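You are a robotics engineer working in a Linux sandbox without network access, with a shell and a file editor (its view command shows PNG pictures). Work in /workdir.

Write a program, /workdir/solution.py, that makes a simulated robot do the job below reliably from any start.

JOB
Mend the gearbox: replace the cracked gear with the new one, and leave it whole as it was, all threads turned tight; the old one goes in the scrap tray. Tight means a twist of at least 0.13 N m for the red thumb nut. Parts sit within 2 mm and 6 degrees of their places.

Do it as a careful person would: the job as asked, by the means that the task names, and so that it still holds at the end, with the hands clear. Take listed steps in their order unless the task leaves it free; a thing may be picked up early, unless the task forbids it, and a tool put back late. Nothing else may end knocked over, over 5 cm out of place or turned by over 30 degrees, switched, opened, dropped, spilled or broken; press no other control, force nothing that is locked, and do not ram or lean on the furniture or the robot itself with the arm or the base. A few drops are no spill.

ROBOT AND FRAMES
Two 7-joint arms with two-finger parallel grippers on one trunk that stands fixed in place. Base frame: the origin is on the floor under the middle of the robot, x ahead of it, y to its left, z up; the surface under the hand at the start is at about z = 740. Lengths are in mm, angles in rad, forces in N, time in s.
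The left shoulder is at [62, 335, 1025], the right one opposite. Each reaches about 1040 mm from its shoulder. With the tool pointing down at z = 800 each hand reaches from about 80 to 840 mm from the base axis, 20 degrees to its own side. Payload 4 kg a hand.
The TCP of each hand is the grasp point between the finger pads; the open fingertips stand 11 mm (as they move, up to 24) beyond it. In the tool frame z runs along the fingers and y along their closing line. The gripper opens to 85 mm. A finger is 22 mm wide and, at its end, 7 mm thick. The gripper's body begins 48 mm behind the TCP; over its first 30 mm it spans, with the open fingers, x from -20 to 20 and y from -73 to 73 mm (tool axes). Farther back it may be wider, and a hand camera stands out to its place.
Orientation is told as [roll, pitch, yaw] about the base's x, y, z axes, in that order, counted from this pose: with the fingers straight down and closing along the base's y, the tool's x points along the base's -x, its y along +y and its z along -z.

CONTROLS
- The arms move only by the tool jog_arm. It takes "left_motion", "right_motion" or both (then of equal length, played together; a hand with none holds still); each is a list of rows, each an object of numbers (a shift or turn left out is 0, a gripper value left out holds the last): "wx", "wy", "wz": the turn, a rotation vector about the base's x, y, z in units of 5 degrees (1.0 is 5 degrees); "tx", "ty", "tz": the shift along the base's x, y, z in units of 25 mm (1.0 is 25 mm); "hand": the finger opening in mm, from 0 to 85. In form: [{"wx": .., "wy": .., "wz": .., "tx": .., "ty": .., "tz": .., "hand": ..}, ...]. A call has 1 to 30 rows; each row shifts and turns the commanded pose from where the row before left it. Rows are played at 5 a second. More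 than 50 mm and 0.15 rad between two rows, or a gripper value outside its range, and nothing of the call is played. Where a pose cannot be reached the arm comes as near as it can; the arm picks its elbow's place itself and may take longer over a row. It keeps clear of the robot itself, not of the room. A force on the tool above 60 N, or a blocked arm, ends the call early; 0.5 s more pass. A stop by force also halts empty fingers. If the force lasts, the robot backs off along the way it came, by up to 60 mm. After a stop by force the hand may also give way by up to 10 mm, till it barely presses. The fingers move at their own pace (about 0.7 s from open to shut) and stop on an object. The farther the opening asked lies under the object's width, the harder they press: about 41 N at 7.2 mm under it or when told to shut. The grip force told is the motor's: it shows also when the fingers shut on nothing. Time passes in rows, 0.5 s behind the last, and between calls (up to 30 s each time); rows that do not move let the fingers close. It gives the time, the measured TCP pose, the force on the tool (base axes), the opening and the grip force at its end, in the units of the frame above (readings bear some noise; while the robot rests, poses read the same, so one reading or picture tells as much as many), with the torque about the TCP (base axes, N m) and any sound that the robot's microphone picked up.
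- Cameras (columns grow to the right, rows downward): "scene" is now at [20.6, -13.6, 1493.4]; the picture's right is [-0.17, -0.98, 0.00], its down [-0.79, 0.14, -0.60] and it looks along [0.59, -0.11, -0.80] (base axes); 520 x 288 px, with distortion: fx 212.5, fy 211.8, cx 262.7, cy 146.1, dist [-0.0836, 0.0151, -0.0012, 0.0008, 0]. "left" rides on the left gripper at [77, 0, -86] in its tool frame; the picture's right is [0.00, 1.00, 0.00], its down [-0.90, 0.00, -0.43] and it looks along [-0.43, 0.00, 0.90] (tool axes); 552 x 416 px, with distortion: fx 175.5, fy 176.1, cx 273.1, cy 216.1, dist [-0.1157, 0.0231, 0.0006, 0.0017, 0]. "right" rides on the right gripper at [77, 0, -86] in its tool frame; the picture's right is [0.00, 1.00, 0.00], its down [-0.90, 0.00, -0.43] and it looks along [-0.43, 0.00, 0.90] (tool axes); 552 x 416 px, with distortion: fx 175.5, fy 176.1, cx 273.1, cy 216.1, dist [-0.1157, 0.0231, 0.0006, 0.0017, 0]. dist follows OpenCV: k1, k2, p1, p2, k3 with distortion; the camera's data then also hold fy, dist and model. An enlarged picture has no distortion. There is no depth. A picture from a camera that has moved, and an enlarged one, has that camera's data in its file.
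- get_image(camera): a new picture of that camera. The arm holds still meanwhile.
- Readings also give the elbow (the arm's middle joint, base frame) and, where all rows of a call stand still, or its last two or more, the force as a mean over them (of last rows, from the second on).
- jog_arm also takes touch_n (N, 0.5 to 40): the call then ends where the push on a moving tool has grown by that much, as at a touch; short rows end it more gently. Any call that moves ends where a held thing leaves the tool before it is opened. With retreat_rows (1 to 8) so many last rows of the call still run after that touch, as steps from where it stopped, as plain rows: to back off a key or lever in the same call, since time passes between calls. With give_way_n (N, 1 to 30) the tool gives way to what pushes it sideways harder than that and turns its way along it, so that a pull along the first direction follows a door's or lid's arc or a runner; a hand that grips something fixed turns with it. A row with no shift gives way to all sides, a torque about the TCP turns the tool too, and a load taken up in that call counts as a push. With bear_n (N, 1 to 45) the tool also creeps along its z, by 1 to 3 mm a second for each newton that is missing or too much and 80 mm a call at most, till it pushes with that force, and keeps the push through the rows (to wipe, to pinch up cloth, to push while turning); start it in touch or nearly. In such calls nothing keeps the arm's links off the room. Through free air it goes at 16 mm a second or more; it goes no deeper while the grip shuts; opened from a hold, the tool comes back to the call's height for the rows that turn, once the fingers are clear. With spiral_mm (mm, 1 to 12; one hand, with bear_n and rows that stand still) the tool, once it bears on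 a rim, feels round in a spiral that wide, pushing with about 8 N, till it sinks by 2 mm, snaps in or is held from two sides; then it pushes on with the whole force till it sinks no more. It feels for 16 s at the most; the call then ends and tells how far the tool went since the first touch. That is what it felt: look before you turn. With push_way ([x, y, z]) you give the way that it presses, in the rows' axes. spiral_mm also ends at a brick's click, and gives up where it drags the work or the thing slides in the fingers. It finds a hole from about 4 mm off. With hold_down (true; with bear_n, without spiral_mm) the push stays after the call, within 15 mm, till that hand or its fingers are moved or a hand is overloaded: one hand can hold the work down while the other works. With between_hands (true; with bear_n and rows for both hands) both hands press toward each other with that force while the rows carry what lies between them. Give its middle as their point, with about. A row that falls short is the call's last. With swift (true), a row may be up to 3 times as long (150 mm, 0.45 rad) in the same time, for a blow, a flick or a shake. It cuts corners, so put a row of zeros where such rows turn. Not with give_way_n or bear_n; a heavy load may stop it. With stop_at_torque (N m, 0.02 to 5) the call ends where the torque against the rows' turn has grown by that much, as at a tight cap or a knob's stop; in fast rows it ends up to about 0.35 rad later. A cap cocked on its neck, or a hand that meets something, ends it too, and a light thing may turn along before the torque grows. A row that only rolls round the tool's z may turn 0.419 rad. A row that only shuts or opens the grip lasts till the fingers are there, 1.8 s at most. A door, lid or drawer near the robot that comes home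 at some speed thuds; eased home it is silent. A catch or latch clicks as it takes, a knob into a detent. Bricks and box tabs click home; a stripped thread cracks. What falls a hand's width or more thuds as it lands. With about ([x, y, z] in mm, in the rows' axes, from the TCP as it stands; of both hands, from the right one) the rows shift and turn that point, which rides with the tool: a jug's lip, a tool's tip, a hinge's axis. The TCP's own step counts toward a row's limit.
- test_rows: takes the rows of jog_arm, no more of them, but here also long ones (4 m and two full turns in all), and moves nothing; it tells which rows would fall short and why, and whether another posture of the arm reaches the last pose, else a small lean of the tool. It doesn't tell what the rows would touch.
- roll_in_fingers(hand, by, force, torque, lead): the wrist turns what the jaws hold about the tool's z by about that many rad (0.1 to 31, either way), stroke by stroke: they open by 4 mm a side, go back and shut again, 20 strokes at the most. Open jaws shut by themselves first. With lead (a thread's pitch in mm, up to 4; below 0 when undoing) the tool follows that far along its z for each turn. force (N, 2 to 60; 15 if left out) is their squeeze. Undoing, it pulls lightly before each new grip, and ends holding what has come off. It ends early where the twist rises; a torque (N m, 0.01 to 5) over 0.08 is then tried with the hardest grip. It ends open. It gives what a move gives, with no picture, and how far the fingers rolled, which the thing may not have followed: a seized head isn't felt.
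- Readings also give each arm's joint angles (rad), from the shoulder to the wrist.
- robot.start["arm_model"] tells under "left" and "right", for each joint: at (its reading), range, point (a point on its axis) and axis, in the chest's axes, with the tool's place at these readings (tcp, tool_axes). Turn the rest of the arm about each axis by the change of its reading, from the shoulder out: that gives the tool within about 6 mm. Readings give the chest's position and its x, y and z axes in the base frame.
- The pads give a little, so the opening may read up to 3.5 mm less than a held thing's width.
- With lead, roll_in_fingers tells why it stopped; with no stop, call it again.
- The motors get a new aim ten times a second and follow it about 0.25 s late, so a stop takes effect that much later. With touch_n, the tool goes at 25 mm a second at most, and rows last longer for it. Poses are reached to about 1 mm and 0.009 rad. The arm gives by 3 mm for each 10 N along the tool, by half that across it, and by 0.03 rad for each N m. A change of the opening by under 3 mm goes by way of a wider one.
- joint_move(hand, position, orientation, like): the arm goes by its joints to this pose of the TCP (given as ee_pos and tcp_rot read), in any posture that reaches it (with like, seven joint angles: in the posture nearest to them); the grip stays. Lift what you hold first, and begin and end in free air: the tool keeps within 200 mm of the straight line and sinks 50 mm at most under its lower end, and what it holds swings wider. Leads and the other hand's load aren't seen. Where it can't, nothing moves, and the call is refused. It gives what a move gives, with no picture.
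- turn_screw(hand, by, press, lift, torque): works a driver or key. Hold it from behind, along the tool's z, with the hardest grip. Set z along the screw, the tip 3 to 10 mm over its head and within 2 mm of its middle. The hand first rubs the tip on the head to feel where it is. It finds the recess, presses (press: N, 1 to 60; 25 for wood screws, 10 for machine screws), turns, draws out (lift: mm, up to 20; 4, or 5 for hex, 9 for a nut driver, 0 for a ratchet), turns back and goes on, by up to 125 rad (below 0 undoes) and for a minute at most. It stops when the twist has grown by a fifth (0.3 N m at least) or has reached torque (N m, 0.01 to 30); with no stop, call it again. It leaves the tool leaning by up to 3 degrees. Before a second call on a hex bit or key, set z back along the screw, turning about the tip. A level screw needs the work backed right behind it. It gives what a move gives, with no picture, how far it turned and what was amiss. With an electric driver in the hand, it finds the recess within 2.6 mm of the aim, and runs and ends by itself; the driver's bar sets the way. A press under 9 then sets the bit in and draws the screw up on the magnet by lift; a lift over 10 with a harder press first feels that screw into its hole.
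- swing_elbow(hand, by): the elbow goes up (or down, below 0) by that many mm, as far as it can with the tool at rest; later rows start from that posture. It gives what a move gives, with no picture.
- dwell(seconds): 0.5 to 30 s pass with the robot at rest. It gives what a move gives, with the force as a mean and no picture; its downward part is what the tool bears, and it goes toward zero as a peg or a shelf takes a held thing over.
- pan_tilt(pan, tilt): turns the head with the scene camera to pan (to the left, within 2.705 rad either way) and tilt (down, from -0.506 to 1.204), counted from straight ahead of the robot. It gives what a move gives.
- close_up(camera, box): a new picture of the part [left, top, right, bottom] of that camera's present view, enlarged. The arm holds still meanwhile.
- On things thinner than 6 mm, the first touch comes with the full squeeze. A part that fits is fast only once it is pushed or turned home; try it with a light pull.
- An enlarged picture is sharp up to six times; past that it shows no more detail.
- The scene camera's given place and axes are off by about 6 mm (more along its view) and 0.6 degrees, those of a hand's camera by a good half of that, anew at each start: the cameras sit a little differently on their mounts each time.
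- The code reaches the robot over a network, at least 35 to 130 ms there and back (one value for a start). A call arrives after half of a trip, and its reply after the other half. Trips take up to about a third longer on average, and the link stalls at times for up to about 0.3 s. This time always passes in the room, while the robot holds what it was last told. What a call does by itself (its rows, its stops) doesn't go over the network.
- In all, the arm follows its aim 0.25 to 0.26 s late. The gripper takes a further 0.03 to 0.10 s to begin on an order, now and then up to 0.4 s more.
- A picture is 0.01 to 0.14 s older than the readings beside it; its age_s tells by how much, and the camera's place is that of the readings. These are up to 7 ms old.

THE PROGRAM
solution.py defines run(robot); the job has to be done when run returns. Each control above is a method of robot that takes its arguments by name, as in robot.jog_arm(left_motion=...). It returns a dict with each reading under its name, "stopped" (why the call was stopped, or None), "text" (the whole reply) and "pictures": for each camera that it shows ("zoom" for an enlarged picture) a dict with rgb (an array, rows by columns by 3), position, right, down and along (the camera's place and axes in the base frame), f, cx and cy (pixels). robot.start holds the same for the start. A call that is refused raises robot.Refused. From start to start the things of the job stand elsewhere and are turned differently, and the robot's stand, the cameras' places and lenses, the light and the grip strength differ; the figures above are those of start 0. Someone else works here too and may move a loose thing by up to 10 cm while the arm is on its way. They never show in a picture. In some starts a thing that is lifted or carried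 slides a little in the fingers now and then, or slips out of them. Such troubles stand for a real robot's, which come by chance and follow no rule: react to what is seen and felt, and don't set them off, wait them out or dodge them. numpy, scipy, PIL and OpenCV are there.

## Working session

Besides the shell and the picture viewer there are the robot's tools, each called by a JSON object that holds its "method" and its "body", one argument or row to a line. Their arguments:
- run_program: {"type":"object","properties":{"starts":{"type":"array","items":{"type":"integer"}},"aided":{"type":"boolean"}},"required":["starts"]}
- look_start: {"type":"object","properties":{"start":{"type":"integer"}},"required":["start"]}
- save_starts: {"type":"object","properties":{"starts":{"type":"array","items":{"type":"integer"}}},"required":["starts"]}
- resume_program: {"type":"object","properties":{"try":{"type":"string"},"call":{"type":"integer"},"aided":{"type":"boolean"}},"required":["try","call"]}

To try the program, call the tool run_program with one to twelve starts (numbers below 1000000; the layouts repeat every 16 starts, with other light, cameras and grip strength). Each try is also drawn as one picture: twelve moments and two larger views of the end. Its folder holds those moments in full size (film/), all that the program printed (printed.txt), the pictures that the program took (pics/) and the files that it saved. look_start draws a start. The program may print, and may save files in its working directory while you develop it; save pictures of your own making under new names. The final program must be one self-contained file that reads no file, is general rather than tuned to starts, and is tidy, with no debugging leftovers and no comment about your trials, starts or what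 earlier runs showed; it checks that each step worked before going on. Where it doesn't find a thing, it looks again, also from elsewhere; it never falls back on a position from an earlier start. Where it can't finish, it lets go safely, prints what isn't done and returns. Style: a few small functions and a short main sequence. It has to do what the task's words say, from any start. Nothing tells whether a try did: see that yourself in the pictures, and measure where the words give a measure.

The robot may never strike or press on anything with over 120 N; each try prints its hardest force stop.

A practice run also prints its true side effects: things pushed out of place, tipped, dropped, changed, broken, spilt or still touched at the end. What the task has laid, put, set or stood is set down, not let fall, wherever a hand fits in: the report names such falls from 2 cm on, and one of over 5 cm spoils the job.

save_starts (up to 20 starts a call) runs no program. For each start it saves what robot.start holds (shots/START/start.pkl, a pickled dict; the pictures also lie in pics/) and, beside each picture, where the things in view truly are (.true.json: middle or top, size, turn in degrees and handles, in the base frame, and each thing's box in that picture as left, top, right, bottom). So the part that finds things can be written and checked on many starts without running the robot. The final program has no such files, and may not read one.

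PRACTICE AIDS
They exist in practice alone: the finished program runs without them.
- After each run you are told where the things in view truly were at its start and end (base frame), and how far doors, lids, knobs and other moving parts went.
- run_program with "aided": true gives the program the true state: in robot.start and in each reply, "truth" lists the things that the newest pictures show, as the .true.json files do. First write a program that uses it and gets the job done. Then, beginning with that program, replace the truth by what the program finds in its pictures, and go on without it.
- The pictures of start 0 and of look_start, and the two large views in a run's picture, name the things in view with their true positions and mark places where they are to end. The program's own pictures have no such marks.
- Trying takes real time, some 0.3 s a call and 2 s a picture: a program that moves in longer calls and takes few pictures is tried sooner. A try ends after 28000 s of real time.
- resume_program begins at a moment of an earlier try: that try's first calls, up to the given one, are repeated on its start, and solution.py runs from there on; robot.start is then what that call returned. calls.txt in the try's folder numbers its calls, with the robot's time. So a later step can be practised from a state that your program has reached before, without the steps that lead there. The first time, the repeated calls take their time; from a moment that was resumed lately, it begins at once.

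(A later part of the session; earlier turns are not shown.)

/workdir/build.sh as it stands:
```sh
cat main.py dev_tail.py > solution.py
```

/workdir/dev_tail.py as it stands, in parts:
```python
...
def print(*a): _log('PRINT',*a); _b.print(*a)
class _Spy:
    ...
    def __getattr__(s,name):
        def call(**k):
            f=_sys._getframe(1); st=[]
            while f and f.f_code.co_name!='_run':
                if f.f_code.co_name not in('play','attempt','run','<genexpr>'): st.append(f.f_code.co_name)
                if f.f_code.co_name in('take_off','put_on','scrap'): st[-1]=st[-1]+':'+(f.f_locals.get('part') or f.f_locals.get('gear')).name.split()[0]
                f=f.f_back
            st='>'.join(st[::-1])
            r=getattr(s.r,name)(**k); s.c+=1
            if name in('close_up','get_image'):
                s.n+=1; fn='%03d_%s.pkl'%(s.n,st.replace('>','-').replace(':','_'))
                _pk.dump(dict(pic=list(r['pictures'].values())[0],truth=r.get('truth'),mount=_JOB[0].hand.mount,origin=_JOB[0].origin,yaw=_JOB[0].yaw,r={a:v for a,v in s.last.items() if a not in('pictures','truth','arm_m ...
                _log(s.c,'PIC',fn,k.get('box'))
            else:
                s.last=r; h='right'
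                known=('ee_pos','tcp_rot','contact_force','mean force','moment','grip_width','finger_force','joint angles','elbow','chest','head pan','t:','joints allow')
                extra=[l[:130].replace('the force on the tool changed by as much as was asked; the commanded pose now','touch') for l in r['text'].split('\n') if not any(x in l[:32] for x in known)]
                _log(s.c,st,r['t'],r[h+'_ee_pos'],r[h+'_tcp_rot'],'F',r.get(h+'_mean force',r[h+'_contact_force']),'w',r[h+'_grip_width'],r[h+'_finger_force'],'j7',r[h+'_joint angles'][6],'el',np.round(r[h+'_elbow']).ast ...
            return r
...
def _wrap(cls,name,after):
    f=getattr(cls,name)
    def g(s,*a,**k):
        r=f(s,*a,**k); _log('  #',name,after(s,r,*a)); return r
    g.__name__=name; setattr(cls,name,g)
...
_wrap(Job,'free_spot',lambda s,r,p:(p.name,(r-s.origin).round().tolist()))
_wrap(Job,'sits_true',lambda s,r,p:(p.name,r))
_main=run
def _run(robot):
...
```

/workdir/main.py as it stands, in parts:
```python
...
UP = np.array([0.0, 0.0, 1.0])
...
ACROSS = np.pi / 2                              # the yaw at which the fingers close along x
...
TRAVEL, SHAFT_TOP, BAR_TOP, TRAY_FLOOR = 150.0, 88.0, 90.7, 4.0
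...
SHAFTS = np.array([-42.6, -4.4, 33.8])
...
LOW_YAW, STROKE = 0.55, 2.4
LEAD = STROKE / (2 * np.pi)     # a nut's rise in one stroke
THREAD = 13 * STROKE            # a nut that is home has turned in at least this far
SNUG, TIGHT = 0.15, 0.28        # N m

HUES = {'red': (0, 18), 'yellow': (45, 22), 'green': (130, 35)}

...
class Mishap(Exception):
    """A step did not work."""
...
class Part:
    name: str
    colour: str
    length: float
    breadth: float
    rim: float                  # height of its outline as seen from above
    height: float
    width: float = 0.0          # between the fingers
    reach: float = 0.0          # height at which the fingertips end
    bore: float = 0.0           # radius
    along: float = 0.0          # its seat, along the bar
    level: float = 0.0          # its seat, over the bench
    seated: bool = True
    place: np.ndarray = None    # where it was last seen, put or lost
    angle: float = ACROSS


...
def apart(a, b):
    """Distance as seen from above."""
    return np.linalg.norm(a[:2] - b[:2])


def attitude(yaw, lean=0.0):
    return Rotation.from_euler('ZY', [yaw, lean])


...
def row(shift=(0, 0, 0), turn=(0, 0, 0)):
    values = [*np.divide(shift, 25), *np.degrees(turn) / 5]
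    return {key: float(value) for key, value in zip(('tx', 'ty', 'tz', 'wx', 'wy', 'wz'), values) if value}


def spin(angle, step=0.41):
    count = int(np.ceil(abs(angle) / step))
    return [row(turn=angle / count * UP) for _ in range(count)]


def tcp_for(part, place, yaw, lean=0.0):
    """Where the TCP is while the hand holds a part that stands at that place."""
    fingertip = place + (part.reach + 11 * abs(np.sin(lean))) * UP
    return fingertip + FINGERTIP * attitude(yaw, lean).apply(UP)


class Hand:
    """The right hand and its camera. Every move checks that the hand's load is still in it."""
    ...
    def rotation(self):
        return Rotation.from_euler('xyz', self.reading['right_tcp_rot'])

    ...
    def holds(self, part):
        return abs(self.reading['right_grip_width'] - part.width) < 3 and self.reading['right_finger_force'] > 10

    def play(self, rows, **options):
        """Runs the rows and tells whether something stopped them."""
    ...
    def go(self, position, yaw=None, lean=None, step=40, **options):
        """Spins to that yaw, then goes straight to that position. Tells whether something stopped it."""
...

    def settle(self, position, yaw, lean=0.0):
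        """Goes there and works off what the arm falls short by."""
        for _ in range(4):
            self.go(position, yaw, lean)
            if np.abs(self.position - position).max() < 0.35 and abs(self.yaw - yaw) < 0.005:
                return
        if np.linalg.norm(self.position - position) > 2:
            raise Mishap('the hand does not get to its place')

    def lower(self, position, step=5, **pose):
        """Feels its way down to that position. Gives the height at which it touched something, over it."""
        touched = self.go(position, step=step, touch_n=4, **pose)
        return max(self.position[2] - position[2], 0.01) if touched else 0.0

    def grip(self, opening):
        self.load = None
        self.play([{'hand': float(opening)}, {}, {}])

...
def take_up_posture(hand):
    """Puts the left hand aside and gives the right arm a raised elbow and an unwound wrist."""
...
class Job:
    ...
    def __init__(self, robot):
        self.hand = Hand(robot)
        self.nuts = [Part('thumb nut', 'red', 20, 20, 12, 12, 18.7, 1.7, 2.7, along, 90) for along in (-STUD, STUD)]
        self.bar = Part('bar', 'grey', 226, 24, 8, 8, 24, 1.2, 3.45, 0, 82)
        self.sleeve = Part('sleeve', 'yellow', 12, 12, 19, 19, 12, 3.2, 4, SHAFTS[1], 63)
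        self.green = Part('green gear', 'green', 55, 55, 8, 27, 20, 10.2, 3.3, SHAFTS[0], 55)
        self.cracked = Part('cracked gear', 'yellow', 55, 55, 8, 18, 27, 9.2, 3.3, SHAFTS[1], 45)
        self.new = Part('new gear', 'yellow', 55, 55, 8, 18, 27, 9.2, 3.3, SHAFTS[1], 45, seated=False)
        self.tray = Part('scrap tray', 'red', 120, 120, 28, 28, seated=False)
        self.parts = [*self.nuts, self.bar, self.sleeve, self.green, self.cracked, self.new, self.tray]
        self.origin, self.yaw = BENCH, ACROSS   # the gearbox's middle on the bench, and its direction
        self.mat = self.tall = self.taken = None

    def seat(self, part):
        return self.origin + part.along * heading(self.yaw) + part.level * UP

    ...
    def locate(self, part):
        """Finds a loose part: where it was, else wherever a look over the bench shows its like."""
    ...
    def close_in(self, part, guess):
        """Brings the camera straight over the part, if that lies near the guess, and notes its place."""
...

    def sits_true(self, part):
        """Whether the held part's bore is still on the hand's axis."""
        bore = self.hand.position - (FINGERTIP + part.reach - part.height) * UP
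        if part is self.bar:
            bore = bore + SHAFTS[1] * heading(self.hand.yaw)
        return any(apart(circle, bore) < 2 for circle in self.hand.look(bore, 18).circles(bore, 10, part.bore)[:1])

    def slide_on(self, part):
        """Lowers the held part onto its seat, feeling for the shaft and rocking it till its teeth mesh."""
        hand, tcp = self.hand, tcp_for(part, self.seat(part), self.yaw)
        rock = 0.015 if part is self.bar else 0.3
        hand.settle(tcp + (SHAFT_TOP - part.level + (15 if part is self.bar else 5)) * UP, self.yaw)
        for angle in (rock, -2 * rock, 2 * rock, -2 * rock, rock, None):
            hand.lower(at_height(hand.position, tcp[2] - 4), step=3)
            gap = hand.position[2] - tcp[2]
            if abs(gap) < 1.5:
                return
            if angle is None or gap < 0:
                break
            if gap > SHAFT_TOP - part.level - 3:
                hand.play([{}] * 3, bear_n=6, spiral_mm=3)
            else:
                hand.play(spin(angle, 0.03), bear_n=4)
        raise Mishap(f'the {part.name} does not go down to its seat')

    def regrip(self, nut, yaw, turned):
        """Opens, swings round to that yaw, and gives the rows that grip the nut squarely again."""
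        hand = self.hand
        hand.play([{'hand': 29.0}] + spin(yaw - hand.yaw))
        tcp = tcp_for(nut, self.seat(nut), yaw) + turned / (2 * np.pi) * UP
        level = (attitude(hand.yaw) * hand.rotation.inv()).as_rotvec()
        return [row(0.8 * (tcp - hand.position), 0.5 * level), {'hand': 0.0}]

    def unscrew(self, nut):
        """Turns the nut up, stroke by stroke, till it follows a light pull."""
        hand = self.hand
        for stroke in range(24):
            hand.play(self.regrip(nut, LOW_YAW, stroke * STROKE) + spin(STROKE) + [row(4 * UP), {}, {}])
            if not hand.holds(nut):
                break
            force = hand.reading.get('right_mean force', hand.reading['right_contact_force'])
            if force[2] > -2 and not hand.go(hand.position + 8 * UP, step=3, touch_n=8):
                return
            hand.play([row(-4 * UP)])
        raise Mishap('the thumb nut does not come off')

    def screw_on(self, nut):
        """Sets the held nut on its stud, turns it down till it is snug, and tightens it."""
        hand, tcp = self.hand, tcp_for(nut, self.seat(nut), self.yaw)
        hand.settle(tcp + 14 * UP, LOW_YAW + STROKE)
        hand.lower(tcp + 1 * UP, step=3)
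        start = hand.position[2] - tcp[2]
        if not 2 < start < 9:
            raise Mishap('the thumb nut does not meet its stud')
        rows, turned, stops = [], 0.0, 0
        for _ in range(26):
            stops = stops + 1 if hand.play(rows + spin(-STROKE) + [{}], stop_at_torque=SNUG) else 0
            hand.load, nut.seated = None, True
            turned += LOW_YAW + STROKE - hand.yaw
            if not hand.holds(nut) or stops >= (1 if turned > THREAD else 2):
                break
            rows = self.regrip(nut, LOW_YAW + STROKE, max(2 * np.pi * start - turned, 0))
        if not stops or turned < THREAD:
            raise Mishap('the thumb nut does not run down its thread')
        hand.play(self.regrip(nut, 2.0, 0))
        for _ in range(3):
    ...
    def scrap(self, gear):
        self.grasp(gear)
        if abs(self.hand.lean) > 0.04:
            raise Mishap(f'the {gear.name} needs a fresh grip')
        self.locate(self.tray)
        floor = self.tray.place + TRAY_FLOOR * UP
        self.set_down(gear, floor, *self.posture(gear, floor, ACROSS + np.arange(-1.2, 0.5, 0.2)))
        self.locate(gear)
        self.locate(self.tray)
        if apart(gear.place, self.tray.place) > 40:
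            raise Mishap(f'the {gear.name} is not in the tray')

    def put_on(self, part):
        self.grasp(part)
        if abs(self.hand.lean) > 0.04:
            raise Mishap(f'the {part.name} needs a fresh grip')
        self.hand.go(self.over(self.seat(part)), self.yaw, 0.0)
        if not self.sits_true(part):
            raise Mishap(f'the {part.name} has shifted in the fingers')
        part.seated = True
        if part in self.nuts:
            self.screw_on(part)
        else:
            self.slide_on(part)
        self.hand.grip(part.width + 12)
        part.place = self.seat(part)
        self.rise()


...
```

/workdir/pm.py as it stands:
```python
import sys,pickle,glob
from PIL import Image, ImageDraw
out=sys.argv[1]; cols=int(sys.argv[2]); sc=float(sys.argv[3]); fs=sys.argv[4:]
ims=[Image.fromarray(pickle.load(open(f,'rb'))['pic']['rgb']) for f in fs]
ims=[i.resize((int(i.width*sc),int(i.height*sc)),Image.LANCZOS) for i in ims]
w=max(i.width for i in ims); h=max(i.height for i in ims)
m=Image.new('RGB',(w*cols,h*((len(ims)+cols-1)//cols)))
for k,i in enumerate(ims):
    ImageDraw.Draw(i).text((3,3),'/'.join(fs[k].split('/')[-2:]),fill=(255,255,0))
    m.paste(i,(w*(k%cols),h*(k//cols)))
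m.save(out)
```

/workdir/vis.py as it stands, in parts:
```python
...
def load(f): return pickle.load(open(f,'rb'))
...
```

```bash
cd /workdir && python3 pm.py m1.png 6 0.45 $(for s in 16 20 22; do ls runs/012_start$s/*sits_true*.pkl | head -7; done | head -18) && python3 -c "
from PIL import Image; print(Image.open('m1.png').size)"
```

```text
(1488, 561)
```

View /workdir/m1.png

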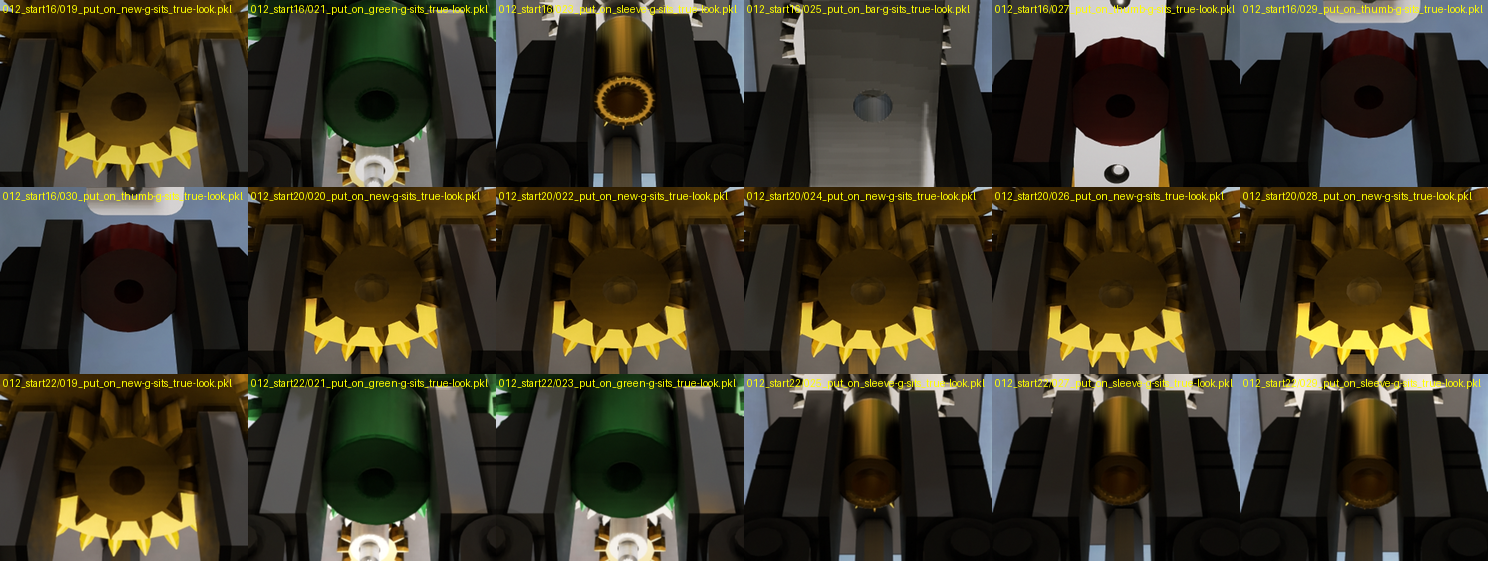

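```bash
cd /workdir && ls runs/012*/*scrap*pkl | wc -l; python3 pm.py m1.png 4 0.6 runs/012_start16/016*pkl runs/012_start20/01[67]_scrap*pkl runs/012_start22/016_scrap*pkl runs/012_start27/01[567]_scrap*pkl runs/012_start22/018*pkl; python3 - <<'E'
import glob
from main import *
from vis import load
for f in ['runs/012_start16/016*','runs/012_start20/016*','runs/012_start22/016*','runs/012_start27/016*']:
    d=load(glob.glob(f)[0]); rgb=d['pic']['rgb'].astype(np.float32)+3
    h,w=rgb.shape[:2]
    hsv=cv2.cvtColor(rgb,cv2.COLOR_RGB2HSV)
    print(f,rgb.shape); print(hsv[h//2,::12,0].round().astype(int)); print(hsv[h//2,::12,2].round().astype(int))
E
```

```text
75
runs/012_start16/016* (417, 552, 3)
[213 215 213 208 212 210 210 218 207 214 216 120   4   3   8   8   8   9
   7   8  28  27   4  22  25  28  28  24   7   8   8   7   8   8   5   3
   3 213 215 212 209 209 123 123 124 121]
[105 105 106 105 107 108 107  92  79  68  57  45  66  45  64  66  64  62
  59  35  80  65  18  39  52  85  52  47  73  91  97 109 113 108  73  63
 118 111 119 122 128 115  31 126 121  94]
runs/012_start20/016* (417, 552, 3)
[ 47  40  44  40  44   9  30   8   5   4   5   8  10  10   9   9   8   9
   7  10  33  28  30  31  30  28  28  17   6   8   7   9   8  11   3   4
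   6  20 300 210 212 206 207 205 205 208]
[ 64  66  69  67  71  26   8  16 133 102 106 107 122 124 126 124 124 120
 123  91 103  63 113  95 102 104  71  46  65  66  69  63  68  62  43  50
 105  33  38  64 116 120 123 129 134 139]
runs/012_start22/016* (417, 552, 3)
[214 211 215 215 216 219 221 220 218 219 221   1   3   4   7   6   7   5
   6   8  32  31  30  31  30  29  25  17   4   5   5   5   6   6   5   2
   5 204 210 210 213 215  30  28  33  28]
[135 127 131 141 152 159 155 152 144 140 135 118  71  73 111 114 122 157
 118  78 132 110  58  81  75  97  49  34  41  60  58  50  60  77  40  42
  63  36  42  56 103 122  41  26  29  26]
runs/012_start27/016* (417, 552, 3)
[212 212 217 211 217 218 217 215 222   4   1   5  10   9   9   8   8   7
   6   8  24  28  18  25  22  23  18   0   0   4   4   5   4   2   5   3
   2   5 225 222 219 219 214 218 218 217]
[ 87  90  96  97  97  98  99  99  88  75  51  42  55  73  76  80  78  70
  46  25  42  54  20  34  37  49  31  13  35  49  44  43  38  39  34  23
  33  53  43 105 112 118 120 124 123 124]
```

View /workdir/m1.png

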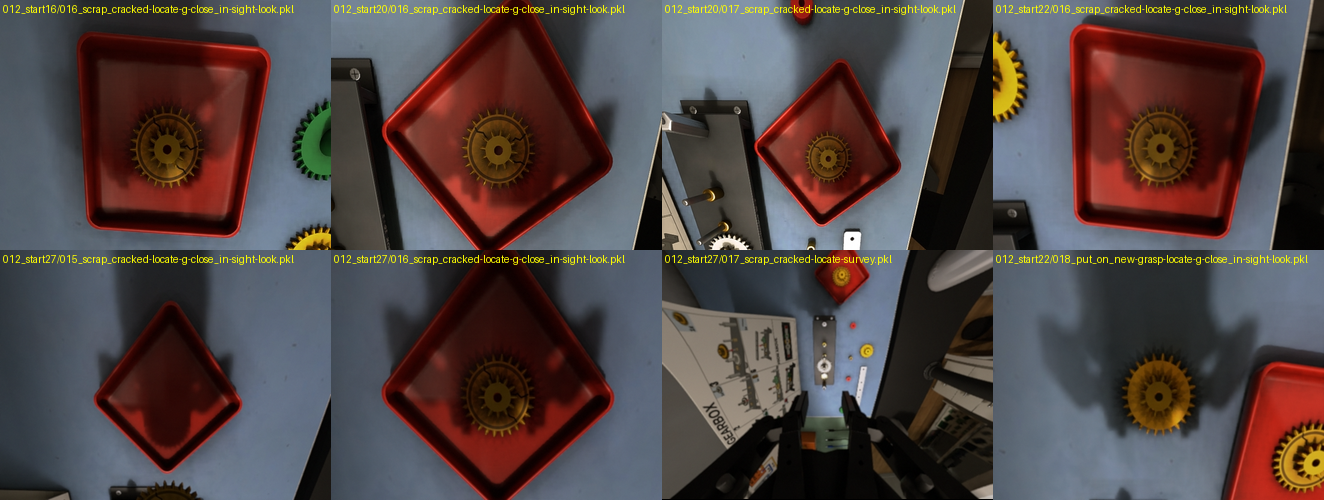

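```bash
cd /workdir && cat > exp_settle_tail.py <<'E'

import builtins as _b
def run(robot):
    np.set_printoptions(precision=1,suppress=True,linewidth=200)
    h=Hand(robot); take_up_posture(h)
    rng=np.random.default_rng(0)
    T=[(np.array([rng.uniform(380,590),rng.uniform(-220,60),900]),rng.choice([ACROSS,2.95])) for i in range(7)]
    for gp,gr,still in ((1,1,1),(.6,.6,1),(.6,0,1),(.4,.4,1),(0,0,3)):
        E=[];A=[]
        for p,yaw in T:
            h.go(p+[30,30,20],yaw,0); h.go(p,yaw,0); e=[];a=[]
            for i in range(5):
                d=p-h.position; t=(attitude(yaw)*h.rotation.inv()).as_rotvec()
                e.append(np.linalg.norm(d)); a.append(np.linalg.norm(t)*1000)
                if i<4: h.play([row(gp*d,gr*t)]+[{}]*still)
            E.append(e);A.append(a)
        print(gp,gr,'pos',np.mean(E,0),np.max(E,0),'rot',np.mean(A,0),np.max(A,0))
E
cat main.py exp_settle_tail.py > solution.py
```

```text
(no output)
```

{"method": "run_program", "body": {
  "starts": [0]
}}

```text
start 0: the program ran to its end; ended at 298 s after 213 calls; force stops 0; side effects: none; picture: runs/015_start0/film.png
truly, at the start (base frame, mm): white gear middle [584.0, -26.0, 799.0], turned -90.0 degrees; new gear middle [476.0, -207.0, 749.0], turned 113.0 degrees; green gear middle [584.0, -103.0, 808.0], turned -90.0 degrees; bridge bar middle [584.0, -60.0, 826.0], turned -90.0 degrees; red thumb nut middle [584.0, 42.0, 836.0], turned -90.0 degrees; red thumb nut middle [584.0, -162.0, 836.0], turned -90.0 degrees; cracked gear middle [584.0, -64.0, 794.0], turned -90.0 degrees; scrap tray top [609.0, -295.0, 744.0], turned -94.0 degrees; scrap tray middle [609.0, -295.0, 754.0], turned -94.0 degrees; motor pinion middle [584.0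, 12.0, 781.0], turned to 0.0 degrees (shut 0.0, open 360.0)
truly, at the end (base frame, mm): white gear middle [584.0, -26.0, 799.0], turned -90.0 degrees; new gear middle [476.0, -207.0, 749.0], turned 113.0 degrees; green gear middle [584.0, -103.0, 808.0], turned -90.0 degrees; brass sleeve middle [584.0, -64.0, 812.0], turned -90.0 degrees; bridge bar middle [584.0, -60.0, 826.0], turned -90.0 degrees; red thumb nut middle [584.0, 42.0, 836.0], turned -90.0 degrees; red thumb nut middle [584.0, -162.0, 836.0], turned -90.0 degrees; cracked gear middle [584.0, -64.0, 794.0], turned -90.0 degrees; scrap tray top [609.0, -295.0, 744.0], turned -94.0 degrees; motor pinion middle [584.0, 12.0, 781.0], turned to 0.0 degrees (shut 0.0, open 360.0); black lead middle [442.0, 412.0, 743.0]; black plug middle [550.0, 367.0, 745.0], turned -90.0 degrees; scrap tray middle [609.0, -295.0, 754.0], turned -94.0 degrees; blue lead middle [442.0, 572.0, 743.0]; black plug middle [550.0, 457.0, 745.0], turned -90.0 degrees; blue plug middle [550.0, 527.0, 745.0], turned -90.0 degrees
truly, parts that move: motor pinion turns from 0 (shut) to 360 (open) degrees: 0 at the start, 0 to 0 on the way, 0 at the end
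1 1 pos [1.1 0.8 0.8 0.7 0.6] [2.  1.1 1.4 1.2 0.9] rot [5.1 5.  5.1 4.8 4.8] [8.  8.  7.7 7.  9.1]
0.6 0.6 pos [1.2 0.8 0.8 0.6 0.7] [1.7 1.1 1.1 1.  1.3] rot [3.9 3.8 4.2 4.5 5.8] [6.2 6.1 7.3 8.8 9.9]
0.6 0 pos [0.9 0.7 0.6 0.6 0.6] [1.5 1.2 1.1 1.1 1.1] rot [4.3 3.9 3.8 4.  3.9] [9.4 7.3 7.3 7.3 7.3]
0.4 0.4 pos [0.9 0.7 0.7 0.8 0.7] [2.2 1.  0.7 1.3 0.9] rot [4.3 4.  4.3 4.8 5.3] [7.7 6.  6.7 8.7 8.7]
0 0 pos [0.8 0.8 0.8 0.8 0.8] [1.7 1.7 1.7 1.7 1.7] rot [4.2 3.3 3.4 3.4 3.4] [8.6 8.6 8.6 8.6 8.6]
```

```bash
cd /workdir && cp main.py main_v1.py && python3 - <<'E'
s=open('main.py').read()
def rep(a,b,n=1):
    global s
    assert s.count(a)==n,(a,s.count(a))
    s=s.replace(a,b)
def between(a,b,new):
    global s
    i=s.index(a); j=s.index(b,i)
    s=s[:i]+new+s[j:]
rep("""LEAD = STROKE / (2 * np.pi)     # a nut's rise in one stroke
THREAD = 13 * STROKE            # a nut that is home has turned in at least this far
SNUG, TIGHT = 0.15, 0.28        # N m
""","""THREAD = 34.0                   # a nut that is home has turned in at least this far
TIGHT = 0.28                    # N m
""")
rep("'yellow': (45, 22)","'yellow': (42, 25)")
rep("    bore: float = 0.0           # radius\n","")
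rep("18.7, 1.7, 2.7, along","18.7, 2.5, along")
rep("24, 1.2, 3.45, 0","24, 1.2, 0")
rep("12, 3.2, 4, SHAFTS","12, 3.2, SHAFTS")
rep("10.2, 3.3, SHAFTS","10.2, SHAFTS")
rep("9.2, 3.3, SHAFTS","9.2, SHAFTS",2)
between("    def settle(","    def lower(",'''    def settle(self, position, yaw, lean=0.0):
        """Goes there and works off what the arm falls short by."""
        self.go(position, yaw, lean)
        for _ in range(4):
            if np.linalg.norm(position - self.position) < 0.5:
                return
            self.play([row(np.clip(0.7 * (position - self.position), -3, 3)), {}])
        if np.linalg.norm(position - self.position) > 2:
            raise Mishap('the hand does not get to its place')

''')
rep('''    def grip(self, opening):''','''    def tug(self, rows):
        """Runs the rows, then tells by a light pull whether the gripped thing is fast."""
        self.play(rows + [row(4 * UP), {}, {}])
        force = self.reading.get('right_mean force', self.reading['right_contact_force'])
        fast = force[2] < -2 or self.go(self.position + 8 * UP, step=3, touch_n=8)
        if fast:
            self.play([row(-4 * UP)])
        return fast

    def grip(self, opening):''')
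between("    def sits_true(","    def slide_on(","")
rep("(SHAFT_TOP - part.level + (15 if part is self.bar else 5))","(SHAFT_TOP - part.level + (20 if part is self.bar else 12))")
between("    def regrip(","    # Steps",'''    def regrip(self, nut, yaw, turned):
        """Opens, swings round to that yaw, and gives the rows that grip the nut, undone that far, squarely."""
        hand = self.hand
        hand.play([{'hand': 29.0}] + spin(yaw - hand.yaw))
        tcp = tcp_for(nut, self.seat(nut), yaw) + turned / (2 * np.pi) * UP
        level = (attitude(hand.yaw) * hand.rotation.inv()).as_rotvec()
        return [row(0.5 * (tcp - hand.position), 0.3 * level), {'hand': 0.0}]

    def unscrew(self, nut):
        """Turns the nut up, stroke by stroke, till it follows a light pull."""
        for stroke in range(24):
            fast = self.hand.tug(self.regrip(nut, LOW_YAW, min(stroke, 15) * STROKE) + spin(STROKE))
            if not self.hand.holds(nut):
                break
            if not fast:
                return
        raise Mishap('the thumb nut does not come off')

    def start_thread(self, nut):
        """Turns the held nut on the tip of its stud till the thread has caught."""
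        hand, tcp = self.hand, tcp_for(nut, self.seat(nut), self.yaw)
        for _ in range(3):
            hand.settle(tcp + 16 * UP, LOW_YAW + STROKE)
            if not 2 < hand.lower(tcp, step=3) < 9:
                break
            hand.play(spin(-STROKE), bear_n=5)
            if hand.tug([]):
                hand.load = None
                return
        raise Mishap('the thumb nut does not catch its thread')

    def screw_on(self, nut):
        """Runs the nut down in strokes, then rolls it till it has stood the full twist twice in a row."""
        hand, turned, stands = self.hand, STROKE, 0
        self.start_thread(nut)
        for _ in range(22):
            if turned < THREAD:
                rows = self.regrip(nut, LOW_YAW + STROKE, THREAD + 3 - turned)
                hand.play(rows + spin(-STROKE) + [{}], stop_at_torque=TIGHT)
                turned += (LOW_YAW + STROKE - hand.yaw) * hand.holds(nut)
        if turned < THREAD:
            raise Mishap('the thumb nut does not run down its thread')
        for _ in range(16):
            hand.play(self.regrip(nut, 2.0, 0))
            if not hand.holds(nut):
                break
            hand.reading = hand.robot.roll_in_fingers(hand='right', by=2.0, lead=1.0, force=30, torque=TIGHT)
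            stands = stands + 1 if 'rose to the torque asked for' in hand.reading['text'] else 0
            if stands == 2:
                return
        raise Mishap('the thumb nut does not get tight')

''')
rep('''        self.locate(gear)
        self.locate(self.tray)
        if apart(gear.place, self.tray.place) > 40:''','''        self.locate(self.tray)
        self.close_in(gear, self.tray.place)
        if apart(gear.place, self.tray.place) > 42:''')
rep('''        if not self.sits_true(part):
            raise Mishap(f'the {part.name} has shifted in the fingers')
''','')
open('main.py','w').write(s)
t=open('dev_tail.py').read()
t=t.replace("_wrap(Job,'sits_true',lambda s,r,p:(p.name,r))\n","")
t=t.replace("'F',r.get(h+'_mean force',r[h+'_contact_force']),","'F',r.get(h+'_mean force',r[h+'_contact_force']),'Mz',r[h+'_moment'][2],")
open('dev_tail.py','w').write(t)
E
sh build.sh; python3 -c "import main"; grep -n "bore\|SNUG\|LEAD" main.py
```

```text
(no output)
```

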